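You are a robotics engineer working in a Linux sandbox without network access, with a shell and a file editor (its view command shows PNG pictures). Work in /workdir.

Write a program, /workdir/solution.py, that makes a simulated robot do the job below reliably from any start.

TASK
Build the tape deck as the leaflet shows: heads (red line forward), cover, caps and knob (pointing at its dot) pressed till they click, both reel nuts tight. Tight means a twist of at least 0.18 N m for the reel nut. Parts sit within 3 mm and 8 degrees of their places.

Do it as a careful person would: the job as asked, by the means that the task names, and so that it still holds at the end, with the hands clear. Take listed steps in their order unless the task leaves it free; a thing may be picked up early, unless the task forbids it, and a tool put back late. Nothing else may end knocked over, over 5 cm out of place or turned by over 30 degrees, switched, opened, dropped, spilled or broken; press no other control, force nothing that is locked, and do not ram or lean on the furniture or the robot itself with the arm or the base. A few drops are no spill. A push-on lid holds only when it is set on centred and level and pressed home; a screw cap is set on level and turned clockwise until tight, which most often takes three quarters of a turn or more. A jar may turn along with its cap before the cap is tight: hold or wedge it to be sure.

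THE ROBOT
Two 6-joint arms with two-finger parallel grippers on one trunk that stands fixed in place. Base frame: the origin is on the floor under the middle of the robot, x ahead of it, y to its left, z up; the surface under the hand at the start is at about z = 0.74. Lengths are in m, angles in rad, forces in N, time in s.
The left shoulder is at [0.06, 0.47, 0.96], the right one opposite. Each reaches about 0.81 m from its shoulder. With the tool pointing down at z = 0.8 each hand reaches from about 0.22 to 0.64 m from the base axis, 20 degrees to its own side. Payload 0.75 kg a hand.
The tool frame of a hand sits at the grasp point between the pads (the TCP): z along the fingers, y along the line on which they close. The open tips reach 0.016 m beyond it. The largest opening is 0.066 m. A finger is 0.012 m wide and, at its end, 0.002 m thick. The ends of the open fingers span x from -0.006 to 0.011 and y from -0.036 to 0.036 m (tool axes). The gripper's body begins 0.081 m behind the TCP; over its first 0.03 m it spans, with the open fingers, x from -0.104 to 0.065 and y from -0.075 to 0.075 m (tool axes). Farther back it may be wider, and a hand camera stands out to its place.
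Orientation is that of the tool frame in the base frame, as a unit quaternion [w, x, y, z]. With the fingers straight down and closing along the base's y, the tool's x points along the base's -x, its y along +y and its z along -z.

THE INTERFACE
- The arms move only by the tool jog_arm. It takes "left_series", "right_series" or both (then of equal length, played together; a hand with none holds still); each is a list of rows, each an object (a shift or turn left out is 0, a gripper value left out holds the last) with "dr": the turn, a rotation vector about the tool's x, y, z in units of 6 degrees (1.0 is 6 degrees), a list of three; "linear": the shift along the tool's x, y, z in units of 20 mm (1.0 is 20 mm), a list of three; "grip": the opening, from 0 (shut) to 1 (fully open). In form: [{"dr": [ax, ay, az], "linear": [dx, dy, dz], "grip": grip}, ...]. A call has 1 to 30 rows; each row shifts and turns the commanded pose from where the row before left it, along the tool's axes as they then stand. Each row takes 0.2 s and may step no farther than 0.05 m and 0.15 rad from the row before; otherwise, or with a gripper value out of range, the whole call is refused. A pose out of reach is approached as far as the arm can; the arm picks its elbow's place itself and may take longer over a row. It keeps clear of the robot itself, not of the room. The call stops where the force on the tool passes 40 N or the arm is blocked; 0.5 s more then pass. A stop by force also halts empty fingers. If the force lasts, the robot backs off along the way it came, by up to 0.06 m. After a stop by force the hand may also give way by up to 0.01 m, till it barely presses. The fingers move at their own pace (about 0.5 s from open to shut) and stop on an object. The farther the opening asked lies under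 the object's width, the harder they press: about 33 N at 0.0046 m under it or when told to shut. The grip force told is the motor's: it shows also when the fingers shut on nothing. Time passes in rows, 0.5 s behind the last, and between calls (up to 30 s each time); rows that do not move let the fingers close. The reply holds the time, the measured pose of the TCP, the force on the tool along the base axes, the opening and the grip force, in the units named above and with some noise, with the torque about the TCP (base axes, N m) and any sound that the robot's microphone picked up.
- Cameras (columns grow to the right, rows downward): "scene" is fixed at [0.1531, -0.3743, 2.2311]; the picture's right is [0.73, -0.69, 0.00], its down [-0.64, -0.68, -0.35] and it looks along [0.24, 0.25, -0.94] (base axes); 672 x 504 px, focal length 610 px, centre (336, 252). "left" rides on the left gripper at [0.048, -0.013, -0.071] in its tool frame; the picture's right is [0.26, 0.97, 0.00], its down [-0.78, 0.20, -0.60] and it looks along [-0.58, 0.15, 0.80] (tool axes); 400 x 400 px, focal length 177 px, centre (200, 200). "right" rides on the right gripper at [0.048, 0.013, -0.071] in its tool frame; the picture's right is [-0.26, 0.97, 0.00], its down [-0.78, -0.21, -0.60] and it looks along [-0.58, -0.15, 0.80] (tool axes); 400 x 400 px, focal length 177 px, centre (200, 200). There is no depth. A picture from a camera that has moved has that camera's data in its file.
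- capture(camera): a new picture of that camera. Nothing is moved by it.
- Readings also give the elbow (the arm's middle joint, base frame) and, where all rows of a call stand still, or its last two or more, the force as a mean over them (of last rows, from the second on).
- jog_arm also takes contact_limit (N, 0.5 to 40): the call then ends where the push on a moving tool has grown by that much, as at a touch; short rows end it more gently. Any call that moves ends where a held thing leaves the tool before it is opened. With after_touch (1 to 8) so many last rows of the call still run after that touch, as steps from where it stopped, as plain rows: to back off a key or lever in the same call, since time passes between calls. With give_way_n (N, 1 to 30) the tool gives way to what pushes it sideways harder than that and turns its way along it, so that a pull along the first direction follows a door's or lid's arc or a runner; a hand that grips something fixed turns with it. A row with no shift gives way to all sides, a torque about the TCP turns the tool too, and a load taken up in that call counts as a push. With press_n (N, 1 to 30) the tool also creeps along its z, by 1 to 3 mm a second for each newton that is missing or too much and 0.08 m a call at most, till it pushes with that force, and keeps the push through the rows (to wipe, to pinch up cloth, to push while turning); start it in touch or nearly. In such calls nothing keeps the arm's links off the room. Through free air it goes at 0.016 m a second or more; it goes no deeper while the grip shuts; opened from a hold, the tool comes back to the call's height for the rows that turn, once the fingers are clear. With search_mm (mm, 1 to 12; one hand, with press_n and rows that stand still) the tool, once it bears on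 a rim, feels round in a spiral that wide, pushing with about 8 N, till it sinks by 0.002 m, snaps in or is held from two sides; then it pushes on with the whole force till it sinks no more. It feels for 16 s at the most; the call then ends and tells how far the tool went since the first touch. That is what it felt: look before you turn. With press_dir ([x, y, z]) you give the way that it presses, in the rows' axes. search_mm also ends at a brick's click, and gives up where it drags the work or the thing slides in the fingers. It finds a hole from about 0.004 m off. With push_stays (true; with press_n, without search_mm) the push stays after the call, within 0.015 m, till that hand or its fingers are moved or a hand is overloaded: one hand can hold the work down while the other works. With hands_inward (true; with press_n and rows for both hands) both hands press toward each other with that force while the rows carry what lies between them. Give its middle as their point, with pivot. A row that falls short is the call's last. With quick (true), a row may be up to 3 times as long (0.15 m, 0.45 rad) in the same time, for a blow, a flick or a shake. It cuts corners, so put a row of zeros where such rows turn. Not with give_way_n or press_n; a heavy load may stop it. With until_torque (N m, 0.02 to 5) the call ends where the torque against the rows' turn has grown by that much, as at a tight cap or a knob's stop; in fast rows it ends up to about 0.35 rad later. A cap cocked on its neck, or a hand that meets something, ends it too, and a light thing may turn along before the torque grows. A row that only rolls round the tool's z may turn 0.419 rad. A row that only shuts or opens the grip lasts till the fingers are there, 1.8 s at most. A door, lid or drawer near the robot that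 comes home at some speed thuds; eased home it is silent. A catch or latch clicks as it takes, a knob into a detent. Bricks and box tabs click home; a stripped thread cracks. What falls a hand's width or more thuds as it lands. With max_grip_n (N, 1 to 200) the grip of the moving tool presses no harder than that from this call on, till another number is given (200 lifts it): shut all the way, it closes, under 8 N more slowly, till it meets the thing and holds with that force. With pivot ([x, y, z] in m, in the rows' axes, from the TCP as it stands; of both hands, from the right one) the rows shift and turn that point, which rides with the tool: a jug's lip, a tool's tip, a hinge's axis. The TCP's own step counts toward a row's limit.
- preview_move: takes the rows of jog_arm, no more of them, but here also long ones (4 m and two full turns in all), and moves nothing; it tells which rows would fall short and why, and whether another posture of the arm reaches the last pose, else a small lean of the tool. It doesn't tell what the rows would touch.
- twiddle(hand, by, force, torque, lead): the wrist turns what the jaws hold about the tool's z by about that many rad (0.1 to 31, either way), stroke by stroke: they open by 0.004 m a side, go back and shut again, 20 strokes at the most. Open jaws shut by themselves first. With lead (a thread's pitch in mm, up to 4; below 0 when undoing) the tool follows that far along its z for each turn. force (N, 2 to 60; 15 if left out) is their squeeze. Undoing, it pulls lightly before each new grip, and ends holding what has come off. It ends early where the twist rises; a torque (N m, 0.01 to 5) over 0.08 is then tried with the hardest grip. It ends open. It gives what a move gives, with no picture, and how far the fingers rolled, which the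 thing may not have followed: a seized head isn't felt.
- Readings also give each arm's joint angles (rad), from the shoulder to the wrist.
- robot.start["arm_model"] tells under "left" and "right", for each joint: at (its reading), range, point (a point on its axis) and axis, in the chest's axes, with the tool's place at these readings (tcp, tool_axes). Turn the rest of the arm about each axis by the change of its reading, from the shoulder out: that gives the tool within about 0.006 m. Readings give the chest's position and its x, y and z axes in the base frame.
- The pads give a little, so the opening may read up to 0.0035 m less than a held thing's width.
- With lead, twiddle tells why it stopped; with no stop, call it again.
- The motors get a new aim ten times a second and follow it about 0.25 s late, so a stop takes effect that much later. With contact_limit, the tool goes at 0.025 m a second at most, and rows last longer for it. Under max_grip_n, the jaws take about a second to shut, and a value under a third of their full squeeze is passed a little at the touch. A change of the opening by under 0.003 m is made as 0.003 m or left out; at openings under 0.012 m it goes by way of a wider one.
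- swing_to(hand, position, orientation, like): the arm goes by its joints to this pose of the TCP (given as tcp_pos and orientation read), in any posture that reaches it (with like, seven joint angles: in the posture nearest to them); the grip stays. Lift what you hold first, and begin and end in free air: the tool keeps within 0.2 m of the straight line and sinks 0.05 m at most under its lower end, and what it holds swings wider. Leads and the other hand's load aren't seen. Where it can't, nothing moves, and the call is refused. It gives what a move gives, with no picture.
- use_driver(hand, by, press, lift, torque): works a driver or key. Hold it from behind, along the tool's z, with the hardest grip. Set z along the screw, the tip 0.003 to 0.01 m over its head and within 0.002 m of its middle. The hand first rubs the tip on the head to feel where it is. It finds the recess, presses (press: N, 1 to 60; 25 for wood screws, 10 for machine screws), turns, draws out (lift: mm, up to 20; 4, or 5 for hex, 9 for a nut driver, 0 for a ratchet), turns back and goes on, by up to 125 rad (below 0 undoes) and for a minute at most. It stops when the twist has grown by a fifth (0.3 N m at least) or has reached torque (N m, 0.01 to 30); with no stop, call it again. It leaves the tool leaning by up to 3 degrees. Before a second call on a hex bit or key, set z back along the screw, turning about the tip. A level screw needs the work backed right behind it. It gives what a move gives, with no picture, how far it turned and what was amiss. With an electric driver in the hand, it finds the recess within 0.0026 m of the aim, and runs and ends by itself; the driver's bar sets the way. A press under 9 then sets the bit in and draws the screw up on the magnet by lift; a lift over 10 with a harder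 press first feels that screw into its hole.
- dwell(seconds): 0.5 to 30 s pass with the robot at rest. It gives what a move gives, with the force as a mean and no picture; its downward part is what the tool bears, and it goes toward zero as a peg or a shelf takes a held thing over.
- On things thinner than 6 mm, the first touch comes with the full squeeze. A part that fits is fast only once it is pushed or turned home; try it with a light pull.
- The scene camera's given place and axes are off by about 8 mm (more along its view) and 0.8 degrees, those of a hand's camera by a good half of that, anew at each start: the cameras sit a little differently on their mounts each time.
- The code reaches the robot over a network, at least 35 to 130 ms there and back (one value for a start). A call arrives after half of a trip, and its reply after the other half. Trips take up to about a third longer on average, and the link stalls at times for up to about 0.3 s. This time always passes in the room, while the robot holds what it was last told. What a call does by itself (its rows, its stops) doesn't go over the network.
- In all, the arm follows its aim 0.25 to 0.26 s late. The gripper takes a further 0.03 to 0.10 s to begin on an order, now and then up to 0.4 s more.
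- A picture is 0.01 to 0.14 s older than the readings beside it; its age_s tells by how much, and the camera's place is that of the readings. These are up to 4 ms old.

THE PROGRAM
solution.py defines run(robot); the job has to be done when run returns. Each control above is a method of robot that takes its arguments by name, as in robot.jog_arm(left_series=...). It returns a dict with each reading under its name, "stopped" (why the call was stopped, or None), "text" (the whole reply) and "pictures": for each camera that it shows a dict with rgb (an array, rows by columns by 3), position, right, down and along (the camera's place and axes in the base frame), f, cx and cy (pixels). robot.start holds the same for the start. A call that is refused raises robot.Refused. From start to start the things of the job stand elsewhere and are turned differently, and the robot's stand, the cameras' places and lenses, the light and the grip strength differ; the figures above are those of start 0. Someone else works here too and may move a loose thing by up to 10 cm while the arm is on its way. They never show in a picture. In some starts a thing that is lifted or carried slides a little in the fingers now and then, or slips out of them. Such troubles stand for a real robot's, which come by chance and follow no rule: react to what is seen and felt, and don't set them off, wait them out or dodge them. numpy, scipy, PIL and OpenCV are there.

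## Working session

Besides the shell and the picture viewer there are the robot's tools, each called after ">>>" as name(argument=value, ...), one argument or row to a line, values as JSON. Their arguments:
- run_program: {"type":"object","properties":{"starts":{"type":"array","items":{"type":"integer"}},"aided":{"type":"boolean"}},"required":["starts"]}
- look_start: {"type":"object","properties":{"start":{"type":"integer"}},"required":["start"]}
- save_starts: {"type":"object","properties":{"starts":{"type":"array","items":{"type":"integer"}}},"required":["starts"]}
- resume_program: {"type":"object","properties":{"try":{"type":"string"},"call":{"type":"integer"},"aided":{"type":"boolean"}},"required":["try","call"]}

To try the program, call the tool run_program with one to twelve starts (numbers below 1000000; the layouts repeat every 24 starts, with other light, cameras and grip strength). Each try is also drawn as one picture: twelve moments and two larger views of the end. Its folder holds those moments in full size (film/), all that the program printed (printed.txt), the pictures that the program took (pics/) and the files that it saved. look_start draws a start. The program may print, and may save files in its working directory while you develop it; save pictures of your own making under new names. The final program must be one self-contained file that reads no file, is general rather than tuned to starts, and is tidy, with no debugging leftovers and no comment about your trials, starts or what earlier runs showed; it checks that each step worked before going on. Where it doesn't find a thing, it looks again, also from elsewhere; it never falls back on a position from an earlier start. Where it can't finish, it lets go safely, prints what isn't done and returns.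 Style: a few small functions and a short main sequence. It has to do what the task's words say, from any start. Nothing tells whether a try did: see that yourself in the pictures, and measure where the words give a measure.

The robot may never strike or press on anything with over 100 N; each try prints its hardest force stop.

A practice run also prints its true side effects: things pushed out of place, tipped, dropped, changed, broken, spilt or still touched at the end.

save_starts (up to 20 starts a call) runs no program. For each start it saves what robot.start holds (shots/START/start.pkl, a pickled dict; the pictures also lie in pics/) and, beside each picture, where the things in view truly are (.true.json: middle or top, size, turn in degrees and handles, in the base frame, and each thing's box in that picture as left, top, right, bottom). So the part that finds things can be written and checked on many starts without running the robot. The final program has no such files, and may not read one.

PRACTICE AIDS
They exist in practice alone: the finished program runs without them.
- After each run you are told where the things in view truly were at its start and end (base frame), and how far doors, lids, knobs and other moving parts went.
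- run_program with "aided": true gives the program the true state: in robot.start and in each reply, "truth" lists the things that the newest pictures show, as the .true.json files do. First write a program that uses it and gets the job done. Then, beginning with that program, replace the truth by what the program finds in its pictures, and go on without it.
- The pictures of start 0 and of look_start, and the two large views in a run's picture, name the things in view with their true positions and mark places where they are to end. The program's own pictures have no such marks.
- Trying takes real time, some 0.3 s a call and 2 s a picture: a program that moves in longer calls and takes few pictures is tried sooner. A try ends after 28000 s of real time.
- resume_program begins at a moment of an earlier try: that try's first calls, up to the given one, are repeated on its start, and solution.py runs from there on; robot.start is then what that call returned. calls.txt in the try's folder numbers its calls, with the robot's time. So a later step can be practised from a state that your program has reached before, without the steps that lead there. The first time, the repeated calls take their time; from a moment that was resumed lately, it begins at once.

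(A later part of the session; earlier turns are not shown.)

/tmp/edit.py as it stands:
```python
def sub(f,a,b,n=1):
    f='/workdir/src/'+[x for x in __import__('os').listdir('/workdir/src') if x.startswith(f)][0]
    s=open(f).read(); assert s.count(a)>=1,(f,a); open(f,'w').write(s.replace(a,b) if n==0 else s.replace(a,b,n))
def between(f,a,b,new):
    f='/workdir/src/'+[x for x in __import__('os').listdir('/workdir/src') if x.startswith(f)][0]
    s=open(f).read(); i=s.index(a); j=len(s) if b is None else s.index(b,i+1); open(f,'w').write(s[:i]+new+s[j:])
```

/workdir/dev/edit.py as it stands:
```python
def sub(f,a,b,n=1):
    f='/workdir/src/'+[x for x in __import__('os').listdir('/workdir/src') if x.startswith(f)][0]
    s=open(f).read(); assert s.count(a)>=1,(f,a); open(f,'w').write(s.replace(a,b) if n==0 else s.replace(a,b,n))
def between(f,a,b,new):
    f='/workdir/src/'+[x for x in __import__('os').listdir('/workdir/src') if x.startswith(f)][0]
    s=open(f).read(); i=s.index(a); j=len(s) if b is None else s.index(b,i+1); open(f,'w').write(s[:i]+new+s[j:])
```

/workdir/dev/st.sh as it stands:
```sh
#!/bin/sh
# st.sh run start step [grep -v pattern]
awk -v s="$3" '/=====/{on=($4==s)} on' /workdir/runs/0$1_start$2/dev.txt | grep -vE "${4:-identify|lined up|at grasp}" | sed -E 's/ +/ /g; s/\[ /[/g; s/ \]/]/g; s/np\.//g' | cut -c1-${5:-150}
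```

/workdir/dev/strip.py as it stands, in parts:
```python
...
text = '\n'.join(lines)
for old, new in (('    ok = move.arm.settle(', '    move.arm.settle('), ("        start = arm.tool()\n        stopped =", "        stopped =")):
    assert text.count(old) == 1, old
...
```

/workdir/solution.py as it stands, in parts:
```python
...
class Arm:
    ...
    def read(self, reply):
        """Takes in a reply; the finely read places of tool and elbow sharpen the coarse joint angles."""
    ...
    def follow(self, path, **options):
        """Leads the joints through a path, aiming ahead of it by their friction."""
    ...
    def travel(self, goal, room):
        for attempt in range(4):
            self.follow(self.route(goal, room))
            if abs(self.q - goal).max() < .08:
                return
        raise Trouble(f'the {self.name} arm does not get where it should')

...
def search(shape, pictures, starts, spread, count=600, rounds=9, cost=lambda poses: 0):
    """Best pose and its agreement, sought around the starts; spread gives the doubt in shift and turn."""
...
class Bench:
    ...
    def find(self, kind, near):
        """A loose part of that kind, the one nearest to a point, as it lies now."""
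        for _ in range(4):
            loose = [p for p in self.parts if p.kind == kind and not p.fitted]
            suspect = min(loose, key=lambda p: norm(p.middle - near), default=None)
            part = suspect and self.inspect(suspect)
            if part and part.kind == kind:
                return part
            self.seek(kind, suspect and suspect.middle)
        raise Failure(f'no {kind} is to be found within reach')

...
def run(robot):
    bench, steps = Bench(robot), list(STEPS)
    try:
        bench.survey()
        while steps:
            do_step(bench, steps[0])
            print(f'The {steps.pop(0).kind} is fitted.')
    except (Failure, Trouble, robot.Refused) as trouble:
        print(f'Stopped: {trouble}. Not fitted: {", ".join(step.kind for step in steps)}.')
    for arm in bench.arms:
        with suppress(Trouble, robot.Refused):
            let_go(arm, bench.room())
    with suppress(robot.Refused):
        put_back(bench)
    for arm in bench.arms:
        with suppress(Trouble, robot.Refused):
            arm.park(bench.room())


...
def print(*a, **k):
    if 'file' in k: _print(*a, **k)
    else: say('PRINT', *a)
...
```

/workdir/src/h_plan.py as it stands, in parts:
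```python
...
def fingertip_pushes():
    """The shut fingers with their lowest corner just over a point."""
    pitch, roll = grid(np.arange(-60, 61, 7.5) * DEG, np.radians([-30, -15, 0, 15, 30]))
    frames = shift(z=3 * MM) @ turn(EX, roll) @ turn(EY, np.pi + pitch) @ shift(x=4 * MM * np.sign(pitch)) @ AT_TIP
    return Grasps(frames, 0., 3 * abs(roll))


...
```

```bash
cd /workdir && sed -i 's/np.arange(-60, 61, 7.5) \* DEG, np.radians(\[-30/np.arange(-45, 46, 7.5) * DEG, np.radians([-30/' src/h_plan.py && diff src/h_plan.py src_v13/h_plan.py; cp -r src src_v14; dev/st.sh 44 147 17 | cut -c1-170; dev/st.sh 44 149 18 | cut -c1-170 | head -60
```

```text
158c158
<     """Spots to put a part down, near it or within both arms' reach, and at which yaws it has room; nuts and reels stay off the deck."""
---
>     """Spots to put a part down, near it or within both arms' reach, and at which yaws it has room; a nut stays off the deck."""
161c161
<     spots = np.c_[x, y, np.where(over_deck(np.c_[x, y]) & (part.kind not in REELS + ('reel nut',)), 0, TABLE)]
---
>     spots = np.c_[x, y, np.where(over_deck(np.c_[x, y]) & (part.kind != 'reel nut'), 0, TABLE)]
187c187
<     def __init__(self, arms, part, step, room, whim=0., finish=True):
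---
>     def __init__(self, arms, part, step, room, whim=0.):
192c192
<         if part.kind == 'full reel' and part.on_stand() and finish:
---
>         if part.kind == 'full reel' and part.on_stand():
1060 2004 ===== 17 empty reel
1066 2016 inspected empty reel [87.57 -290.94 -32.49] -> empty reel [88.37 -290.42 -32.5] up [0. 0. 1.] score 1.43
1066 2016 move right tool z [0.08 -0.03 -1.] x [0.94 -0.33 0.09] way [0. 0. 1.] cost 0.2
1068 2019 hover empty reel score 1.39 moved [-0.45 -0.63 0.]
1073 2026 gripped 40.4 of 42.0 miss in tool [0.06 0.04 0.18 1.68 -3.26 9.5]
1074 2027 PRINT Trouble with the empty reel: it has slipped out of the fingers.
1074 2027 TROUBLE it has slipped out of the fingers
1079 2033 deck 0.99 [-0.97 -0.25 -0. -0. 0.01 -3.4]
1085 2044 inspected empty reel [83.36 -291.53 -68.5] -> empty reel [73.88 -290.44 -32.5] up [0. 0. 1.] score -0.04
1091 2049 seek empty reel 3 [88 -346 -32] 0.58
1097 2060 inspected empty reel [88.78 -346.53 -32.5] -> empty reel [91.58 -341.78 -56.85] up [0.22 0.1 0.97] score 0.79
1103 2071 inspected empty reel [91.58 -341.78 -56.85] -> empty reel [90.65 -340.45 -57.63] up [0.21 0.01 0.98] score 0.71
1103 2071 move right tool z [0.03 0.33 -0.94] x [-0.45 0.85 0.28] way [0. 0. 1.] cost 1.4
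1105 2077 hover empty reel score 0.71 moved [2.21 1.66 0.]
1113 2088 gripped 0.0 of 42.0 miss in tool [-0.33 5.16 -10.97 -20.19 -1.71 9.58]
1115 2090 PRINT Trouble with the empty reel: the fingers did not close on it properly.
1115 2090 TROUBLE the fingers did not close on it properly
1120 2096 deck 0.98 [-0.51 0.04 -0. -0. 0. -2.73]
1126 2106 inspected empty reel [92.86 -338.79 -57.63] -> empty reel [92.29 -341.4 -55.37] up [-0.16 0.34 0.93] score 0.81
1126 2106 move right tool z [0.07 0.57 -0.82] x [-0.51 0.73 0.47] way [0. 0. 1.] cost 3.4
1128 2112 hover empty reel score 0.70 moved [-3. 4.27 0.]
1133 2119 gripped 0.0 of 42.0 miss in tool [-1.69 4.8 -7.98 -17.11 -3.68 5.94]
1135 2122 PRINT Trouble with the empty reel: the fingers did not close on it properly.
1135 2122 TROUBLE the fingers did not close on it properly
1141 2129 deck 0.99 [-0.2 0.41 -0. -0. 0. -1.72]
1147 2138 inspected empty reel [89.29 -337.13 -55.37] -> empty reel [89.97 -332.29 -54.68] up [-0.16 0.01 0.99] score 1.03
1147 2138 move right tool z [-0.02 0.07 -1.] x [-0.31 0.95 0.08] way [0. 0. 1.] cost 2.4
1149 2144 hover empty reel score 1.05 moved [-0.8 -0.7 0.]
1156 2154 gripped 40.4 of 42.0 miss in tool [-0.71 0.2 -0.37 0.29 0.49 4.69]
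1158 2155 gauge 0.83 was 0.17 shift [0.18 0.08 -5.2] turn [0. 6.73 0.] SLID w 40.4
1158 2155 next True [58. -80. 22.] up [0. 0. 1.] tool z [0.2 0. -0.98] cost 0.3
1160 2158 gauge 0.83 was 0.81 shift [0.09 0.04 0.05] turn [0. 0.83 0.] w 40.4
1170 2178 searched False [1.11 1.08 -0.17] sank
1170 2178 pressed False [1.11 1.08 -0.17] [-1.0, 0.2, 1.7]
1177 2188 examined empty reel [0.76 1.11 -0.27 0. 0. -1.35] score 1.28
1006 1926 ===== 18 reel nut
1012 1935 orient reel nut 0 0.00 0.00
1012 1935 inspected reel nut [-30.55 -380.04 -53.5] -> reel nut [-29.98 -380.37 -53.5] up [0. 0. 1.] score 1.23
1012 1935 move right tool z [0.16 0.2 -0.97] x [0.61 0.75 0.26] way [0. 0. 1.] cost 0.3
1014 1943 hover reel nut score 1.27 moved [0.08 -0.59 0.]
1022 1954 gripped 25.8 of 28.0 miss in tool [-1.41 0.35 -1.28 0.61 0.84 0.38]
1024 1956 gauge 0.71 was 0.64 shift [-0.28 -0. 0.76] turn [0. -1.42 0.] w 25.8
1024 1956 next True [58. 80. 44.] up [0. 0. 1.] tool z [0.25 -0.04 -0.97] cost 0.1
1025 1958 PRINT Trouble with the reel nut: it has slipped out of the fingers.
1025 1958 TROUBLE it has slipped out of the fingers
1030 1964 deck 1.00 [-0.06 0.29 -0. -0. 0. -0.88]
1036 1975 orient reel nut 0 0.00 0.00
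1036 1975 inspected reel nut [26.92 -331.59 -65.5] -> reel nut [37.84 -345.72 -65.5] up [0. 0. 1.] score 1.22
1036 1975 move right tool z [-0.25 -0.06 -0.97] x [-0.94 -0.22 0.26] way [0. 0. 1.] cost 1.0
1038 1980 hover reel nut score 1.20 moved [0.16 -0.33 0.]
1047 1993 gripped 25.2 of 28.0 miss in tool [0.92 -0.33 0.35 -2.63 4.83 3.09]
1049 1994 gauge 0.79 was 0.74 shift [0.54 0.01 -0.35] turn [0. -0.22 0.] w 25.2
1049 1994 next True [58. 80. 44.] up [0. 0. 1.] tool z [0.25 -0.04 -0.97] cost 0.1
1051 1999 gauge 0.61 was 0.48 shift [0.22 -0.05 -0.04] turn [0. -3.01 0.] w 25.2
1062 2016 pecked [-1.22 -6.89 0.] [1.71 -5.28 1.58] [0.7, -0.2, 1.2]
1063 2018 pulled 10.5 [0.8, 0.4, -1.2] None
1069 2026 pecked [0. 0. 0.] [0.32 -0.02 0.25] [-0.7, -0.7, -0.6]
1076 2036 orient reel nut 0 0.00 0.00
1076 2036 examined reel nut [0.65 0.58 -0.41 0. 0. 0.] score 1.23
1076 2036 stroke right sweep 120 tool z [-0.09 0.24 -0.97] cost 2.1
1087 2058 turned [-0.55 0.2 -115.74] tip [61.13 79.42 35.58] w 26.7 [-0.2, -1.3, -1.6] [-0.05, 0.07, 0.04] None
1091 2071 turned [0.62 -0.69 -116.01] tip [62.31 79.56 36.19] w 26.1 [0.4, -2.2, -2.5] [-0.07, 0.0, 0.07] None
1096 2085 turned [0.06 -0.56 -116.02] tip [61.41 79.58 37.01] w 25.5 [-4.3, -5.7, 1.8] [0.14, -0.14, 0.02] None
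1100 2098 turned [0.18 0.18 -115.27] tip [61.32 79.7 36.28] w 27.0 [-1.1, -1.7, -2.4] [0.03, -0.11, 0.05] None
1104 2111 turned [0.48 -0.29 -115.71] tip [62.4 79.22 36.44] w 25.2 [0.3, -0.8, -2.1] [-0.17, -0.12, 0.04] None
1108 2125 turned [-0.17 -0.17 -115.37] tip [62.42 79.66 37.] w 26.7 [-2.2, -3.8, -1.0] [0.21, -0.12, 0.07] None
1113 2139 turned [-0.08 -0.37 -116.13] tip [60.77 79.74 35.66] w 25.8 [-1.5, -2.8, -1.2] [0.22, -0.05, 0.07] None
1117 2151 turned [0.14 0.28 -115.94] tip [62.62 79.86 37.14] w 26.7 [-2.4, -2.4, -1.3] [0.24, -0.15, 0.07] None
1122 2165 turned [0.36 0.28 -116.09] tip [59.73 79.72 35.61] w 26.7 [-1.8, -2.0, -2.6] [-0.14, 0.09, 0.03] None
1126 2178 turned [-0.48 0.42 -115.48] tip [60.95 79.96 37.8] w 26.1 [-3.0, -4.0, 0.2] [0.31, 0.05, 0.04] None
1131 2192 turned [-0.28 0.28 -116.36] tip [60.91 79.81 36.21] w 27.0 [-2.2, -3.2, -0.9] [0.16, 0.12, 0.03] None
1135 2205 turned [0.6 0.24 -115.76] tip [62.31 79.69 37.13] w 26.1 [-0.8, -1.7, -1.2] [-0.01, -0.03, 0.08] None
1139 2217 turned [0.32 0.38 -115.76] tip [62.47 79.67 37.27] w 27.0 [-1.3, -1.0, -0.1] [0.11, -0.06, 0.05] None
1144 2232 turned [0.33 -0.52 -116.21] tip [62.2 79.74 36.] w 26.7 [0.4, -1.2, -1.5] [-0.05, 0.07, 0.07] None
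1148 2245 turned [0.3 0.58 -116.01] tip [62.47 79.64 37.] w 26.7 [-2.7, -3.2, 1.0] [0.32, -0.07, 0.06] None
1153 2259 turned [-0.18 -0.11 -116.41] tip [61.53 79.77 36.28] w 27.0 [-2.2, -3.3, -0.7] [0.27, -0.01, 0.12] None
1157 2272 turned [0.15 0.28 -115.7] tip [61.06 79.88 36.82] w 26.4 [-1.5, -1.5, -0.8] [0.13, -0.03, 0.01] None
1162 2286 turned [-0.28 -0.34 -116.39] tip [61.08 79.83 35.62] w 27.0 [-3.5, -4.7, -0.8] [0.34, -0.07, 0.06] None
1166 2299 turned [0.21 -0.09 -82.62] tip [60.86 81.25 38.18] w 26.4 [-0.7, -1.6, 0.6] [-0.03, -0.07, -0.28] stopped in row 22 (right hand): the torque
1171 2306 turned [0.01 -0.38 -3.84] tip [57.76 82.53 36.8] w 26.7 [-0.8, 0.0, -4.3] [0.0, -0.02, -0.36] stopped in row 3 (right hand): the torque grew
1178 2314 orient reel nut 0 0.00 0.00
1178 2314 examined reel nut [0.52 0.48 -7.62 0. 0. 0.] score 1.21
```

```bash
cd /workdir && dev/st.sh 44 147 1 | cut -c1-170;  dev/st.sh 44 145 17 | cut -c1-170; dev/st.sh 44 155 4 | cut -c1-170
```

```text
 168 335 ===== 1 record head
 178 359 orient record head 0 0.22 0.22
 178 359 inspected record head [-48.94 365.87 -52.5] -> record head [-48.85 365.17 -52.5] up [0. 0. 1.] score 0.89
 178 359 move left tool z [0.02 -0.34 -0.94] x [0.05 -0.94 0.34] way [0. 0. 1.] cost 0.7
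 180 364 hover record head score 1.02 moved [-0.64 0.24 0.]
 188 375 gripped 20.8 of 22.0 miss in tool [-2.01 2.05 1.66 -7.59 -4.44 -1.12]
 190 376 gauge 0.97 was 0.90 shift [-0.15 0. 0.73] turn [0. -1.85 -0.] w 20.8
 190 376 next True [-68. 12. 20.] up [0. 0. 1.] tool z [-0. -0.34 -0.94] cost 0.8
 192 379 gauge 0.96 was 0.92 shift [-0.17 0.02 0.11] turn [0. -1.53 0.] w 20.8
 198 399 searched False [0.74 -0.61 6.33] sank
 200 400 gauge 1.01 was 0.97 shift [-0.01 0.01 0.2] turn [0. -0.83 0.] w 20.8
 205 419 searched False [0.71 -0.69 5.99] sank
 207 420 gauge 1.02 was 1.01 shift [-0.22 -0. 0.19] turn [-0. -0.58 -0.] w 20.8
 218 449 searched False [0.49 -0.37 5.45] sank
 220 450 gauge 1.04 was 1.03 shift [0.02 -0.01 0.] turn [0. -0.41 -0.] w 20.8
 226 470 searched False [0.68 -0.35 5.6] sank
 228 471 gauge 1.04 was 1.02 shift [-0.32 -0.01 0.7] turn [-0. 0.46 -0.] w 20.8
 229 472 next False [-115. 100. 18.] up [0. 0. 1.] tool z [-0. -0.34 -0.94] cost 3.2
 231 477 gauge 0.97 was 0.83 shift [-0.48 0. 0.63] turn [0. -2.45 0.] w 20.8
 238 488 set down [-1.1 -1.51 1.44]
 240 490 PRINT Trouble with the record head: it does not go in.
 240 490 TROUBLE it does not go in
 245 501 deck 0.99 [-0.34 -0.16 0. 0. -0. 0.2]
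 255 520 orient record head 0 0.27 0.27
 255 520 inspected record head [-118.03 100.38 10.] -> record head [-116.07 98.2 18.] up [0. 0. 1.] score 0.88
 255 520 move right tool z [-0. -0. -1.] x [0.03 1. -0.] way [0. 0. 1.] cost 1.2
 259 532 hover record head score 1.16 moved [0.62 0.12 0.]
 267 543 gripped 20.8 of 22.0 miss in tool [-0.3 1.47 0.92 1.37 -4.13 0.33]
 269 545 gauge 0.70 was 0.53 shift [-0.65 -0.02 0.08] turn [-0. -2.76 0.] w 20.8
 269 545 next True [-68. 12. 17.5] up [0. 0. 1.] tool z [-0. -0. -1.] cost 0.1
 271 546 gauge 0.71 was 0.45 shift [-1.43 0.01 1.94] turn [0. -1.86 0.] w 20.8
 277 572 searched True [0.37 -0.54 0.45] sank
 284 584 orient record head 0 0.37 0.37
 284 584 examined record head [0.14 0.9 1.42 0. 0. 1.2] score 1.41
 841 1626 ===== 17 empty reel
 847 1636 inspected empty reel [108.56 -328.83 -32.5] -> empty reel [107.78 -329.12 -32.5] up [0. 0. 1.] score 1.42
 847 1636 move right tool z [0.12 0.12 -0.98] x [0.7 0.7 0.17] way [0. 0. 1.] cost 0.2
 849 1641 hover empty reel score 1.29 moved [0.75 -0.01 0.]
 860 1656 gripped 21.8 of 42.0 miss in tool [-0.38 -0.59 0.96 8.19 4.01 6.03]
 862 1659 PRINT Trouble with the empty reel: the fingers did not close on it properly.
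 862 1659 TROUBLE the fingers did not close on it properly
 867 1664 deck 0.99 [-0.2 0.33 0. 0. -0. 0.03]
 873 1677 inspected empty reel [108.52 -329.13 -32.5] -> empty reel [96.35 -340.29 -32.5] up [0. 0. 1.] score 1.55
 873 1677 move right tool z [0.12 0.12 -0.98] x [0.7 0.7 0.17] way [0. 0. 1.] cost 1.0
 876 1685 hover empty reel score 1.29 moved [0.26 -0.62 0.]
 882 1694 gripped 41.8 of 42.0 miss in tool [-1.06 -1.76 3.1 11.4 -1.89 -0.1]
 884 1695 gauge 1.01 was 0.97 shift [-0.21 0.08 0.06] turn [0. 0.42 -0.] w 41.8
 884 1695 next True [58. -80. 22.] up [0. 0. 1.] tool z [0.13 0.11 -0.98] cost 0.1
 886 1697 gauge 0.80 was 0.74 shift [-0.52 0.06 0.04] turn [-0. 0.26 0.] w 41.1
 890 1720 searched False [2.92 2.43 0.07] sank
 890 1720 pressed False [2.92 2.43 0.07] [-2.3, -1.3, 1.6]
 897 1732 examined empty reel [1.1 0.43 -0.7 0. 0. 30.78] score 1.34
 325 625 ===== 4 knob
 331 635 orient knob 0 0.08 0.08
 331 635 inspected knob [-84.19 184.4 -66.] -> knob [-81.09 185.23 -65.48] up [0.49 0.38 0.78] score 0.97
 331 635 move left tool z [0.16 -0.37 -0.92] x [0.17 -0.9 0.39] way [-0.16 0.37 0.92] cost 4.9
 335 656 hover knob score 0.75 moved [-1.45 -1.41 0.]
 343 667 gripped 24.8 of 25.0 miss in tool [0.33 0.99 0.39 -3.27 -3. 6.21]
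 345 669 orient knob 0 0.00 0.00
 345 669 gauge 0.60 was -0.21 shift [-8.09 -0. -1.14] turn [-0. 55.23 -0.] SLID w 24.8
 345 669 next False [-195. 140. -62.1] up [0.8 0.61 0.] tool z [0.34 -0.13 -0.93] cost 8.5
 348 679 orient knob 0 0.00 0.00
 348 679 gauge 0.60 was 0.55 shift [-0.15 -0.01 -0.47] turn [-0. -1.96 0.] w 24.8
 352 684 set down [-0.18 -0.51 -1.61]
 362 706 orient knob 331 0.20 0.00
 362 706 inspected knob [-195. 140. -62.1] -> knob [-195.78 139.56 -62.] up [0.48 -0.87 0.] score 0.84
 362 706 move right tool z [0.01 0.01 -1.] x [-0.7 0.71 -0.] way [0. 0. 1.] cost 5.5
 364 719 hover knob score 0.79 moved [1.06 -0.07 0.]
 372 731 gripped 24.4 of 25.0 miss in tool [-0.26 -0.52 0.77 1.73 -0.78 0.36]
 374 732 orient knob 453 0.01 0.00
 374 732 gauge 0.58 was 0.35 shift [-0.49 -0.01 -0.94] turn [0. -1.81 0.] w 24.4
 374 732 next False [-115. 150. 12.5] up [0.48 -0.87 0.] tool z [0.04 -0.01 -1.] cost 5.3
 377 740 orient knob 408 0.01 0.00
 377 740 gauge 0.54 was 0.29 shift [-0.79 0.02 -0.8] turn [0. 0.59 0.] w 24.4
 382 748 set down [0.56 0.61 -0.21]
 391 762 orient knob 0 0.27 0.27
 391 762 inspected knob [-115. 150. 12.5] -> knob [-114.4 149.54 14.18] up [0.59 -0.8 -0.07] score 0.94
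 391 762 move right tool z [0.84 0.32 -0.43] x [0.45 0.04 0.89] way [0. 0. 1.] cost 3.2
 393 766 hover knob score 0.95 moved [-0.98 -0.81 0.]
 401 777 gripped 24.4 of 25.0 miss in tool [0.49 0.06 0.45 -1.07 -1.92 1.95]
 403 778 orient knob 349 0.14 0.11
 403 778 gauge 0.94 was 0.89 shift [0.28 0.01 0.16] turn [5.56 0.74 9.49] SLID w 24.4
 403 778 next True [-103. 124.5 7.5] up [0. 0. 1.] tool z [-0.34 0.39 -0.86] cost 0.7
 405 782 orient knob 2 0.02 0.02
 405 782 gauge 0.44 was 0.33 shift [-0.23 0.03 -0.43] turn [0. -2.94 -0.] w 24.4
 410 800 searched False [1.46 0.39 2.42] sank
 412 804 pressed True [0.84 0.42 -3.02] [0.0, 1.6, -0.5]
 419 812 orient knob 359 0.27 0.27
 419 812 examined knob [0.48 0.08 0.97 0. 0. 12.64] score 1.39
 431 832 pointed -12.636267777212199
 438 841 orient knob 357 0.27 0.27
 438 841 examined knob [0.39 -0.42 2.22 0. 0. -0.43] score 1.42
 446 857 pushed home True [0.36 -0.5 -3.51] [-1.5, -0.5, 3.9]
 452 868 orient knob 1 0.27 0.27
 452 868 examined knob [0.77 0.25 0.7 0. 0. -0.12] score 1.45
```

```bash
cd /workdir && cat src/e_kinds.py src/f_vision.py; sed -n 110,260p src/g_scene.py
```

```text
# ---------------------------------------------------------------- what the parts look like (sizes in mm)

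def circle(radius, count=20):
    a = np.arange(count) * 2 * np.pi / count
    return np.c_[np.cos(a), np.sin(a), 0 * a] * radius


def rows(*columns):
    """Table whose columns are points, directions or numbers, repeated where only one is given."""
    columns = [np.atleast_2d(np.asarray(c, np.float32)) for c in columns]
    count = max(len(c) for c in columns)
    return np.hstack([np.broadcast_to(c, (count, c.shape[1])) for c in columns])


class Shape:
    """Edges (point, piece, the two faces' normals, worth inside the outline) and painted spots (point, normal, area)."""

    def __init__(self, size, paint, is_round, mirror=False):
        """A mirror shows its paint only where it reflects what is above."""
        self.size, self.paint, self.is_round, self.mirror = np.array(size) * MM, paint, is_round, mirror
        self.edges, self.spots = np.zeros((0, 13), np.float32), {}
        half = np.array(size) / 2
        self.scale = np.sqrt(size[0] * size[1]) * MM
        if is_round:
            self.hull = np.r_[circle(half[0], 12) + half[2] * EZ, circle(half[0], 12) - half[2] * EZ] * MM
        else:
            self.hull = box_points(*np.c_[-half, half])

    def edge(self, points, pieces, one, other, worth=1.):
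        self.edges = np.r_[self.edges, rows(points * MM, pieces * MM, one, other, worth)]
        return self

    def spot(self, paint, points, normal, area, neutral=.5):
        """Adds spots that count for a pose where the paint shows more than neutral, else against it."""
        points = np.atleast_2d(points)
        new = rows(points * MM, normal, area * MM ** 2 / len(points), neutral)
        self.spots[paint] = np.r_[self.spots.get(paint, new[:0]), new]
        return self

    def ring(self, radius, z, normal, other, worth=1., count=20):
        around = circle(1, count)
        return self.edge(around * radius + z * EZ, np.cross(EZ, around) * radius * 2 * np.pi / count, normal, other, worth)

    def band(self, paint, inner, outer, z, normal, worth=1., neutral=.5, count=10):
        radii = np.sqrt(inner ** 2 + (outer ** 2 - inner ** 2) * np.array([.2, .65]))
        points = np.r_[circle(radii[0], count), place(turn(EZ, np.pi / count), circle(radii[1], count))] + z * EZ
        return self.spot(paint, points, normal, worth * np.pi * (outer ** 2 - inner ** 2), neutral)


def cylinder(diameter, height, paint, holes=(0, 0), hub=0, mirror=False):
    """A round part with holes of these diameters in top and bottom."""
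    shape, r, around = Shape((diameter, diameter, height), paint, True, mirror), diameter / 2, circle(1)
    for up, hole in zip((EZ, -EZ), holes):
        z = up[2] * height / 2
        shape.ring(r, z, up, around, .7).band(paint, max(hole, hub) / 2 + .5, r, z, up)
        if hole:
            shape.ring(hole / 2, z, up, up, count=10).band('hole', 0, hole * .4, z, up, 3, .3, 2)
        if hub:
            shape.ring(hub / 2, z, up, up, count=10).band('brass', hole / 2 + 1, hub / 2, z, up, 2, count=5)
        before, after = (place(turn(EZ, a), around) for a in (-np.pi / 20, np.pi / 20))
        shape.edge(around * r + z / 2 * EZ, EZ * height / 2, before, after, 0)
        shape.spot(paint, around[::2] * r + z / 2 * EZ, around[::2], np.pi * r * height)
    return shape


def cuboid(size, paint, bevel=0., mirror=False, count=5):
    shape, half = Shape(size, paint, False, mirror), np.array(size) / 2
    t = (np.arange(count)[:, None] + .5) / count * 2 - 1
    for a, b, c in (np.roll(np.eye(3), k, 0) for k in range(3)):
        for i, j in ((1, 1), (1, -1), (-1, 1), (-1, -1)):
            shape.edge((i * a + j * b + t * c) * (half - .3 * bevel), 2 * c * half / count, i * a, j * b, .5)
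        u, v = np.array(grid([-.65, 0, .65], [-.65, 0, .65]))[..., None]
        for i in (1, -1):
            shape.spot(paint, (u * a + v * b + i * c) * half, i * c, 4 * (a @ half) * (b @ half))
    return shape


def painted_line(shape, paint, start, end, normal, worth):
    """A thin line that stands out from what is beside it."""
    points = np.linspace(start, end, 6)
    beside = 3.5 * unit(np.cross(normal, np.subtract(end, start)))
    shape.spot(paint, points, normal, worth, .15)
    return shape.spot(paint, np.r_[points + beside, points - beside], normal, -worth, 0)


def head(paint, mirror=False):
    shape = cuboid((22, 20, 20), paint, 2, mirror)
    painted_line(shape, 'red', (-10, 0, 10), (-2, 0, 10), EZ, 200)
    painted_line(shape, 'red', (-11, 0, -7), (-11, 0, 9), -EX, 300)
    plug = cuboid((8, 12, 8), 'green').spots['green']
    shape.spot('green', plug[:, :3] / MM - 14 * EZ, plug[:, 3:6], 1000, 0)
    shape.hull = np.r_[shape.hull, box_points((-4, 4), (-6, 6), (-18, -17))]
    return shape


def knob():
    return painted_line(cylinder(25, 17, 'black', (0, 5)), 'white', (2, 0, 9), (12, 0, 9), EZ, 300)


def cover():
    """A box that is open below and at the front."""
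    shape = cuboid((48, 124.5, 35), 'teal', count=8)
    front = shape.edges[:, 0] < -23 * MM
    shape.edges[front & (shape.edges[:, 2] < -17 * MM), :3] += [0, 0, 31.5 * MM]
    spots = shape.spots['teal']
    spots[spots[:, 3] < -.5, 6:] *= [-.5, 1]
    return shape


def reel(paint):
    """A hub and a rim joined by three spokes, the first along x."""
    shape = Shape((127, 127, 12), paint, True)
    shape.ring(63.7, 6, EZ, circle(1, 40), count=40).ring(3.4, 6, EZ, EZ, count=10).ring(63.7, -6, -EZ, circle(1, 40), count=40)
    shape.band(paint, 55, 63, 6, EZ, 2, count=20).band(paint, 6, 21, 6, EZ, 2)
    radii = np.linspace(26, 50, 4)[:, None]
    for spoke in (0, 120, 240):
        ways = turn(EZ, (spoke + np.array([-18.5, 18.5, -9, 9, 32, 50, 70, 88])) * DEG)[:, :3, 0]
        for way in ways[:2]:
            shape.edge(radii * way + 6 * EZ, 8 * way, EZ, EZ, .6)
        for radius in (22, 54):
            shape.edge(radius * ways[4:] + 6 * EZ, np.cross(EZ, ways[4:]) * radius * .36, EZ, EZ, .6)
        shape.spot(paint, (radii[1::2] * ways[2:4, None]).reshape(-1, 3) + 6 * EZ, EZ, 1200)
        shape.spot(paint, (radii[1:3] * ways[5:7, None]).reshape(-1, 3) + 6 * EZ, EZ, -1200)
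    return shape


SHAPES = {
    'full reel': reel('steel'), 'empty reel': reel('blue'), 'cover': cover(),
    'reel table': cylinder(49.3, 16, 'black', (8, 8)), 'reel nut': cylinder(28, 18, 'red', (0, 8)),
    'cap': cylinder(15.6, 13, 'green', (0, 5)), 'guide roller': cylinder(26.6, 14, 'steel', (5.4, 5.4), mirror=True),
    'pinch roller': cylinder(31.4, 14, 'black', (4.6, 4.6), 15.3), 'spacer': cylinder(16.3, 10, 'brass', (4.6, 4.6), mirror=True),
    'knob': knob(),
    'erase head': head('black'), 'record head': head('brass', True), 'play head': head('steel'),
    'left tray': cuboid((119, 189, 12), 'pine', count=8), 'right tray': cuboid((119, 209, 12), 'pine', count=8),
    'leaflet': cuboid((297, 420, 1), 'steel', count=12), 'stand': cylinder(72, 36, 'pine'), 'spindle': cylinder(14, 20, 'steel')}


# ---------------------------------------------------------------- finding a shape's pose in pictures

BLURS = (3.2, 1.5, 0)
ONE_WAY_UP = ('cap', 'reel nut')


def paint_map(picture, name):
    """How much each pixel looks like a paint, from 0 to 1."""
    r, g, b = np.moveaxis(picture.rgb / np.float32(picture.arm.white), -1, 0)
    red, blue = np.log((r + 12) / (g + 12)), np.log((b + 12) / (g + 12))
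    purple, warm = red + blue, (red - blue) / 2
    return {'red': lambda: ramp(purple, .12, .45) * ramp(red, .1, .3) * ramp(r, 10, 40),
            'green': lambda: ramp(red, .1, -.1) * ramp(blue, -.04, -.16) * ramp(purple, -.15, -.35),
            'blue': lambda: ramp(warm, -.05, -.25) * ramp(blue, .1, .25),
            'teal': lambda: ramp(red, -.03, -.15) * ramp(abs(blue - .02), .25, .12) * ramp(purple, 0, -.1),
            'brass': lambda: np.maximum(ramp(purple, -.1, -.3) * ramp(red, -.2, -.08), .6 * ramp(g, 215, 240)),
            'pine': lambda: ramp(purple, -.02, -.12) * ramp(warm, .04, .14) * ramp(g, 50, 90),
            'steel': lambda: ramp(abs(warm), .2, .1) * ramp(abs(purple - .03), .2, .1) * ramp(g, 25, 85),
            'white': lambda: ramp(abs(warm), .3, .15) * ramp(g / (cv2.GaussianBlur(g, (0, 0), 3) + 5), 1, 1.4),
            'black': lambda: ramp(abs(warm) + g / 1000, .28, .17) * ramp(abs(purple - .04), .3, .15) * ramp(g, 170, 80),
            'hole': lambda: ramp(g / (cv2.GaussianBlur(g, (0, 0), 3) + 5), .9, .4)}[name]()


def edge_map(rgb):
    """Direction (as a doubled angle) and sharpness of colour edges, near 1 on any clear edge."""
    r, g, b = np.moveaxis(cv2.GaussianBlur(rgb, (0, 0), .6), -1, 0)
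    level = cv2.GaussianBlur(r + g + b, (0, 0), 2.5) + 60
    shares = np.stack([r - g, b - g], -1) / (r + g + b + 40)[..., None]
    slope = [cv2.Scharr(np.dstack([r + g + b, shares]), -1, *d, scale=1 / 32) for d in ((1, 0), (0, 1))]
    dx, dy = (np.dstack([s[..., 0] / level, 6 * s[..., 1:]]) for s in slope)
    doubled = np.dstack([(dy * dy - dx * dx).sum(2), -2 * (dx * dy).sum(2)])
    size = np.sqrt(np.hypot(doubled[..., 0], doubled[..., 1])) + 1e-6
    return doubled / (size * (cv2.dilate(size, np.ones((3, 3))) + .07))[..., None]


def layer(picture, name, level):
    """A picture's map of edges or of one paint at a level of blur, in thousandths."""
    if (name, level) not in picture.layers:
        if BLURS[level]:
            gain = 1 + .45 * BLURS[level] if name == 'edges' else 1
            made = gain * cv2.GaussianBlur(np.float32(layer(picture, name, 2)), (0, 0), BLURS[level] * (1 if name == 'edges' else .6))
        elif name == 'edges':
            made = 1000 * edge_map(picture.rgb) * picture.free[..., None]
        else:
            made = 1000 * paint_map(picture, name) * picture.free
        picture.layers[name, level] = np.int16(made)
    return picture.layers[name, level]


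def look_up(image, u, v):
    return cv2.remap(image, u, v, cv2.INTER_LINEAR)


def agreement(shape, poses, picture, level):
    """How well each pose of the shape explains the picture: about 1 where all fits, 0 where nothing is seen."""
    M = np.float32(picture.view @ poses)
    R, t = M[:, :3, :3], M[:, :3, 3:]
    eye = -(t * R).sum(1)
    focal, (cx, cy) = np.float32(picture.focal), np.float32(picture.centre)
    size = np.float32(shape.scale * focal / max(np.median(t[:, 2]), .03))

    def project(points):
        x, y, z = np.moveaxis((R.reshape(-1, 3) @ points.T).reshape(len(R), 3, -1) + t, 1, 0)
        zoom = focal / np.maximum(z, .01)
        return x * zoom, y * zoom, zoom

    def facing(points, normals):
        return eye @ normals.T - (points * normals).sum(1)

    E = shape.edges
    u, v, zoom = project(E[:, :3])
    du, dv, dz = np.moveaxis((R.reshape(-1, 3) @ E[:, 3:6].T).reshape(len(R), 3, -1), 1, 0)
    du, dv = du - u * dz / focal, dv - v * dz / focal
    length = np.sqrt(du * du + dv * dv) + np.float32(1e-9)
    one, other = facing(E[:, :3], E[:, 6:9]) > 0, facing(E[:, :3], E[:, 9:12]) > 0
    found = look_up(layer(picture, 'edges', level), u + cx, v + cy)
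    fits = (found[..., 0] * (du * du - dv * dv) + found[..., 1] * (2 * du * dv)) / (1000 * length)
    fits -= np.float32(.15) * length * look_up(picture.free, u + cx, v + cy)
    score = (fits * zoom * ((one ^ other) + (one & other) * E[:, 12])).sum(1) / (3.5 * size)
    middle = t[:, :2, 0] * focal / t[:, 2]
    across = np.sign((u - middle[:, :1]) * dv - (v - middle[:, 1:]) * du) * (.06 * size + 1) / length
    inside, outside = (look_up(layer(picture, shape.paint, level), u + cx + k * dv, v + cy - k * du) for k in (-across, across))
    seen = look_up(picture.free, u + cx + across * dv, v + cy - across * du)
    score += ((inside - outside) * seen * length * zoom * (one ^ other)).sum(1) / (9000 * size)
    for paint, S in shape.spots.items():
        u, v, zoom = project(S[:, :3])
        area = np.maximum(facing(S[:, :3], S[:, 3:6]), 0) * zoom * zoom * zoom * (S[:, 6] / focal)
        if shape.mirror and paint in (shape.paint, 'hole'):
            view, up = unit(eye), np.float32(picture.up @ poses[:, :3, :3])
            area *= .2 + .8 * ramp(2 * (view @ S[:, 3:6].T) * (up @ S[:, 3:6].T) - (view * up).sum(1)[:, None], -.1, .3)
        shown = look_up(layer(picture, paint, level), u + cx, v + cy) / np.float32(1000) - S[:, 7]
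        score += (shown * area * look_up(picture.free, u + cx, v + cy)).sum(1) / size ** 2 * (.4 if paint == shape.paint else 1)
    return score


def jitter(poses, noise):
    """Poses shifted and turned about their own origins, along the axes of the frame they are given in."""
    moved = poses.copy()
    moved[:, :3, :3] = Rotation.from_rotvec(noise[:, 3:]).as_matrix() @ poses[:, :3, :3]
    moved[:, :3, 3] += noise[:, :3]
    return moved


def surprise(poses, expected, shifts, angle):
    """What it costs poses to differ from the expected one, given the usual shifts along the axes and the usual turn."""
    moved = (poses[:, :3, 3] - expected[:3, 3]) / shifts
    turned = norm(poses[:, :3, :3] - expected[:3, :3], axis=(1, 2)) / (2 ** .5 * angle)
    return .05 * (np.log1p(moved ** 2).sum(1) + np.log1p(turned ** 2))


def search(shape, pictures, starts, spread, count=600, rounds=9, cost=lambda poses: 0):
    """Best pose and its agreement, sought around the starts; spread gives the doubt in shift and turn."""
    spread = np.array(spread, float)
    pixel = np.mean([norm(p.camera[:3, 3] - starts[0, :3, 3]) / p.focal for p in pictures])
    one_pixel = np.repeat([pixel, pixel / (.6 * shape.scale)], 3)
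    poses = starts[np.arange(count) % len(starts)]
    poses, kept = jitter(poses, RANDOM.normal(size=(count, 6)) * spread), poses[:0]
    few = max(count // 4, 60)
    for step in np.geomspace(max(2.5, .03 * shape.scale / pixel), .12, rounds):
        level = 0 if step > 2 else 1 if step > .8 else 2
        poses = np.r_[kept, poses]
        score = np.mean([agreement(shape, poses, p, level) for p in pictures], 0)
        order = np.argsort(cost(poses) - score)
        kept = poses[order[:max(3, int(few * min(step, 2.5) / 12))]]
        noise = RANDOM.normal(size=(few, 6)) * np.minimum(.6 * step * one_pixel, .5 * spread)
        poses = jitter(kept[np.arange(few) % len(kept)], noise)
    return kept[0], score[order[0]]


def tones(picture, poses, lines, normal, mix):
    """A mix of the logarithms of red and green along lines on one face of each pose, and how well that face is seen."""
    uv = picture.project(place(poses, lines.reshape(-1, 3) * MM))
    tone = np.log(sample(picture.rgb, uv) / picture.arm.white + 25)[..., :2] @ mix
    facing = unit(place(inv(poses), [picture.camera[:3, 3]])[:, 0] - lines.mean((0, 1)) * MM) @ normal
    return tone.reshape(len(poses), len(lines), -1).mean(2), ramp(facing, .15, .45) * ramp(sample(picture.free, uv).mean(1), .6, 1)


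def weighed(findings):
    return sum(value * weight for value, weight in findings) / np.maximum(sum(weight for _, weight in findings), 1)


def stripe_shown(pictures, poses, start, end, normal, mix, leeway):
    """By how much a line, sought a few half millimetres to either side, stands out from both of its sides."""
    lines = np.linspace(start, end, 8) + np.arange(-6 - leeway, 7 + leeway)[:, None, None] * EY / 2
    return weighed([(np.maximum(t[:, 6:-6] - np.maximum(t[:, :-12], t[:, 12:]), 0).max(1), weight)
                    for t, weight in (tones(p, poses, lines, normal, mix) for p in pictures)])


def orient(kind, pose, pictures):
    """The pose turned till the knob's pointer, the cover's open front, a head's red line or a blind hole lies where it is seen."""
    if kind == 'knob':
        spins = turn(EZ, np.arange(360) * DEG)
        poses = pose @ np.r_[spins, turn(EX, np.pi) @ spins]
        shown = stripe_shown(pictures, poses, (3, 0, 9.3), (11, 0, 9.3), EZ, [0, .2], 2)
        shown = gaussian_filter1d(shown.reshape(2, -1), 5, mode='wrap').ravel()
    elif kind == 'cover':
        poses, face = pose @ turn(EZ, [0, np.pi]), np.stack(grid([-24], np.linspace(-45, 45, 12), np.linspace(-12, 9, 6)), -1)
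        shown = weighed([(t[:, 0] - .05, weight) for t, weight in (tones(p, poses, face[None], -EX, [1, -1]) for p in pictures)])
    elif kind.endswith('head'):
        poses = pose @ turn(EZ, np.arange(4) * np.pi / 2)
        shown = (stripe_shown(pictures, poses, (-9.5, 0, 10), (-3, 0, 10), EZ, [.35, -.35], 6)
                 + stripe_shown(pictures, poses, (-11, 0, -6), (-11, 0, 8), -EX, [.35, -.35], 6))
    elif kind in ONE_WAY_UP:
        poses, (width, _, height) = pose @ turn(EX, [0, np.pi]), SHAPES[kind].size / MM
        rings = np.r_[[circle(.35 * width, 8)], circle(1, 8) + np.r_[[0 * EZ], circle(1.5, 6)][:, None]] - height / 2 * EZ
        least = .22 + .6 * ramp(poses[:, 2, 2], 0, -1)
        shown = weighed([(t[:, 0] - t[:, 1:].min(1) - least, weight) for t, weight in (tones(p, poses, rings, -EZ, [1, 1]) for p in pictures)])
    else:
        return pose
    say('orient', kind, shown.argmax(), '%.2f %.2f' % (shown.max(), shown[0]))
    return poses[shown.argmax()] if shown.max() - np.median(shown) > .05 else pose
def possible(spot, parts):
    """Whether a thing can lie there: not off the table, within the deck or under the leaflet."""
    leaflets = [(spot - p.middle, p.pose[:3, 1]) for p in parts if p.kind == 'leaflet']
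    return not (spot[0] < TABLE_EDGE + .005 or (spot[2] < 0 and over_deck(spot, [0, .01]))
                or any(abs(offset @ along) < .235 and abs(offset @ np.cross(along, EZ)) < .09 for offset, along in leaflets))


def resting_starts(kind, spot, parts, ways):
    """For each of some ways to lie at a spot, poses to start a search from; only a tray has holes for plugs."""
    yaws = YAWS[np.arange(-2, 3)] if kind in FIXTURES else YAWS
    return [shift(*spot[:2], z) @ yaws @ way for z in floors(kind, spot, parts) for way in ways
            if abs(z - TRAY) < MM or place(way, SHAPES[kind].hull)[:, 2].min() > -MM]


def sight(picture, points, parts):
    """How well a picture shows the points: from nearby, from above, and not behind fingers, deck, reels or leaflet."""
    ray = picture.camera[:3, 3] - points

    def at_height(z):
        return points + ray * (z - points[..., 2:]) / ray[..., 2:]
    hidden = over_deck(at_height(0), .004) & (points[..., 2] < 0)
    for reel in (p for p in parts if p.on_stand()):
        hidden |= reel.covers(at_height(reel.middle[2])) & (points[..., 2] < STAND)
    for leaflet in (p for p in parts if p.kind == 'leaflet'):
        (_, aside, ahead), way = np.moveaxis(place(inv(leaflet.pose), points), -1, 0), ray @ leaflet.pose[:3, :3]
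        hidden |= (ahead < .03) & (abs(aside + (.03 - ahead) * way[..., 1] / np.maximum(way[..., 2], .01)) < .25)
    steep = np.maximum(ray[..., 2], 0) / norm(ray, axis=-1)
    return sample(picture.free, picture.project(points)) * ~hidden * steep ** 4 / (ray * ray).sum(-1)


def best_views(pictures, point, parts, count=4):
    worth = np.array([sight(p, point[None], parts)[0] for p in pictures])
    return [pictures[i] for i in np.argsort(-worth)[:count] if worth[i] > .08 * worth.max()]


class Overview:
    """Pictures laid together over the table, to tell where a paint shows."""
    CELL = 3 * MM

    def __init__(self, pictures, parts, deck_too):
        self.pictures, self.parts, self.looks = pictures, parts, {}
        x, y = np.meshgrid(np.arange(-.27, .4, self.CELL), np.arange(-.7, .76, self.CELL), indexing='ij')
        self.points = np.stack([x, y, 0 * x], -1)
        deck = over_deck(self.points, .004)
        self.points[..., 2] = np.where(deck, 0, TABLE)
        self.grounds = [~deck & (x > TABLE_EDGE + .005)] + [deck] * deck_too

    def evidence(self, paint, height):
        if height not in self.looks:
            points = self.points + height * EZ
            self.looks[height] = [(np.float32(p.project(points)), np.float32(sight(p, points, self.parts))) for p in self.pictures]
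        shown = sum(sample(layer(p, paint, 2), uv) * worth for p, (uv, worth) in zip(self.pictures, self.looks[height]))
        return shown / (1000 * sum(worth for _, worth in self.looks[height]) + 500)

    def patches(self, paint, size, heights, count):
        """The spots where a patch of that paint and size stands out most from the table or from the deck."""
        size, maps = size / self.CELL, [self.evidence(paint, h) for h in heights]
        for ground in self.grounds:
            contrasts = [abs(m - np.median(m[ground])) * ground for m in maps]
            blobs = np.max([cv2.GaussianBlur(c, (0, 0), .3 * size) - cv2.GaussianBlur(c, (0, 0), .6 * size) for c in contrasts], 0)
            peaks = np.argwhere((blobs == cv2.dilate(blobs, np.ones((int(size * .6) * 2 + 1,) * 2))) & (blobs > .04))
            yield from (self.points[i] + heights[0] * EZ for i in sorted(map(tuple, peaks), key=lambda i: -blobs[i])[:count])

    def candidates(self, kind):
        shape = SHAPES[kind]
        if kind not in SMALL:
            return self.patches(shape.paint, shape.scale, (.048, .015) if kind in REELS else (.024,), 5)
        spots = []
        for paint in {'black': ('black', 'steel', 'brass'), 'steel': ('steel', 'black')}.get(shape.paint, [shape.paint]):
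            for new in self.patches(paint, .02, (.012, .024), 14 if paint == shape.paint else 10):
                if all(norm(new - old) > .01 for old in spots):
                    spots.append(new)
        return spots

    def sightings(self, kind, ways):
        """Likely places of a kind of thing that lies in one of these ways, as parts, the best first."""
        for picture in self.pictures:
            picture.forget_paints()
        spots = [s for s in self.candidates(kind) if not any(p.covers(s) for p in self.parts if p.kind not in FIXTURES)]
        found, distinct = [guess(kind, best_views(self.pictures, s, self.parts), s, self.parts, ways) for s in spots], []
        for part in sorted(filter(None, found), key=lambda part: -part.score):
            if possible(part.middle, self.parts) and not any(part.overlaps(p) for p in self.parts + distinct):
                distinct.append(part)
        return distinct


def guess(kind, pictures, spot, parts, ways):
    """A part of that kind near the spot, if the pictures allow for one."""
    if pictures:
        starts, doubt = np.concatenate(resting_starts(kind, spot, parts, ways)), .002 + .1 * SHAPES[kind].scale
        pose, score = search(SHAPES[kind], pictures[:2], starts, [doubt, doubt, 0, 0, 0, .1], max(400, 4 * len(starts)), 4)
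        if score > .5 * LIKELY:
            starts[:, :2, 3] = pose[:2, 3]
            return Part(kind, *search(SHAPES[kind], pictures, starts, [doubt / 2, doubt / 2, 0, 0, 0, .1], 900))


def find_leaflet(pictures):
    views = best_views(pictures, np.array([.3, 0, 0]), [])
    starts = shift(.37, 0, TABLE) @ rests('leaflet')[0]
    return Part('leaflet', *search(SHAPES['leaflet'], views, starts[None], [.04, .07, 0, 0, 0, .25], 3000, 14))


def take_stock(pictures, parts):
    """Adds to the parts the things that the pictures show, the plainest kinds first."""
    for kinds, ways in ((TRAYS, rests), (LARGE, rests), (('reel nut', 'cap'), rests), (SMALL, rests), (SMALL, all_ways)):
        overview = Overview(pictures, parts, False)
        found = [new for kind in missing(parts, kinds) for new in overview.sightings(kind, ways(kind))]
        for new in sorted(found, key=Part.merit, reverse=True):
            if new.score > LIKELY and missing(parts, [new.kind]) and not any(new.overlaps(p) for p in parts):
                parts.append(new)


def tilt(pose, other):
    """Angle between the ways up of two poses, as seen from the part."""
    return angle_between(pose[2, :3], other[2, :3])


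def locate(kind, pictures, spot, parts):
    """A part near a spot: lying in one of its ways, or leaning if that fits clearly better."""
    def fits(ways, parts):
        found = [search(shape, pictures, starts, [4 * MM, 4 * MM, 0, 0, 0, .1], 700, 7) for starts in resting_starts(kind, spot, parts, ways)]
        return [pose for pose, _ in sorted(found, key=lambda f: -f[1])]
    shape = SHAPES[kind]
    poses = fits(rests(kind), parts)
    level = max((Part(kind, *search(shape, pictures, pose[None], [MM, MM, 0, 0, 0, .05], 300)) for pose in poses[:3]), key=Part.merit)
    starts = np.array(poses[:4])
    starts[:, :3, 3] = level.middle
    leaning = max((Part(kind, *search(shape, pictures, np.array(s), [2 * MM, 2 * MM, 2 * MM, a, a, a], 1800, 12))
                   for s, a in ((starts, .4), (fits(leanings(kind), [])[:2], .1)) if len(s)), key=Part.merit)
    ground = room_of(parts).above(leaning.middle + circle(shape.size.max() / 2 + 2 * MM), 0)
    gain = .06 if np.ptp(ground) > 2 * MM else .2
    part = leaning if leaning.score > level.score + gain and tilt(leaning.pose, level.pose) > 9 * DEG else level
    part.pose = orient(kind, part.pose, pictures)
    return part


def identify(kind, pictures, spot, parts):
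    """The part at a spot: of the expected kind, unless another kind explains the pictures clearly better."""
    part = locate(kind, pictures, spot, parts)
    others = missing([p for p in parts if p.fitted], SMALL) if kind in SMALL else []
    ways = rests if part.score > .9 else all_ways
    rivals = [guess(other, pictures, spot, parts, ways(other)) for other in others if other != kind]
    say('identify', kind, '%.2f' % part.score, [(r.kind, round(float(r.score), 2)) for r in rivals if r and r.overlaps(part)])
    rivals = [r for r in rivals if r and r.overlaps(part) and r.score > SURE and r.merit() > 1.15 * part.merit()]
    return locate(max(rivals, key=Part.merit).kind, pictures, spot, parts) if rivals else part
```

```bash
cd /workdir && cat > /tmp/e.py <<'EOF'
exec(open('/workdir/dev/edit.py').read())
sub('c_', "        for attempt in range(4):\n            self.follow(self.route", "        for _ in range(4):\n            self.follow(self.route")
sub('j_', "    except (Failure, Trouble, robot.Refused) as trouble:\n        print(f'Stopped", "    except Exception as trouble:\n        print(f'Stopped")
s = open('/workdir/dev/strip.py').read()
s = s.replace('''for old, new in (''', '''for old, new in (('seen, score = max((search(part.shape, [picture], starts, spread, 1000, cost=cost) for starts in (expected[None], swung)),\\n                      key=', 'seen, _ = max((search(part.shape, [picture], starts, spread, 1000, cost=cost) for starts in (expected[None], swung)),\\n                  key='), ('/ 3.5):\\n                return True\\n', '/ 3.5):\\n                return\\n'), (" + [{}])\\n        return False\\n", " + [{}])\\n"), ''')
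open('/workdir/dev/strip.py', 'w').write(s)
EOF
python3 /tmp/e.py && python3 dev/strip.py /workdir/solution.py && python3 -m py_compile solution.py && grep -nE "open\(|pickle|truth|import |start [0-9]|trial" solution.py; sed -n '/def settle/,/def press/p' solution.py; tail -25 solution.py; cp solution.py dev/tidy1.py
```

```text
2139 lines, longest 143
5:import re
6:from contextlib import suppress
7:from itertools import product
9:import cv2
10:import numpy as np
11:from numpy.linalg import inv, norm
12:from scipy.ndimage import gaussian_filter1d
13:from scipy.spatial.transform import Rotation
    def settle(self, goal, tolerance=.9 * MM, point=(0, 0, TIP)):
        """Brings a point of the tool to where the goal pose has it, every joint's play taken up for going down."""
        target = self.nearest(goal)
        sinking = self.nearest(shift(z=-2 * MM) @ goal) - target
        way = np.where(sinking > 0, 1, -1)
        for attempt in range(11):
            miss = place(goal, point) - place(self.tool(), point)
            if attempt and norm(miss * [1, 1, .5]) < tolerance * max(1, attempt / 3.5):
                return
            share = 1 if attempt == 0 or norm(miss) > 3 * MM else .6
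            before = self.q + self.lag - SAG
            self.lag = way * PLAY
            aim = self.q + share * (target - self.q) + self.lag - SAG
            poses = forward(np.array([before] + [aim - way * SLACK * k for k in (1, 1, .3, 0)]))
            self.jog([row for A, B in zip(poses, poses[1:]) for row in rows_between(A, B)] + [{}])

    def press(self, force, rows=2, way=-EZ, **options):
            recover(bench, step.kind, trouble)
            setbacks.append(type(trouble))
            if setbacks[-3:] == [Unreachable] * 3 and not pushes:
                bench.forget(part)
                part = None
    raise Failure(f'the {step.kind} does not go home')


def run(robot):
    bench, steps = Bench(robot), list(STEPS)
    try:
        bench.survey()
        while steps:
            do_step(bench, steps[0])
            print(f'The {steps.pop(0).kind} is fitted.')
    except Exception as trouble:
        print(f'Stopped: {trouble}. Not fitted: {", ".join(step.kind for step in steps)}.')
    for arm in bench.arms:
        with suppress(Trouble, robot.Refused):
            let_go(arm, bench.room())
    with suppress(robot.Refused):
        put_back(bench)
    for arm in bench.arms:
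        with suppress(Trouble, robot.Refused):
            arm.park(bench.room())
```

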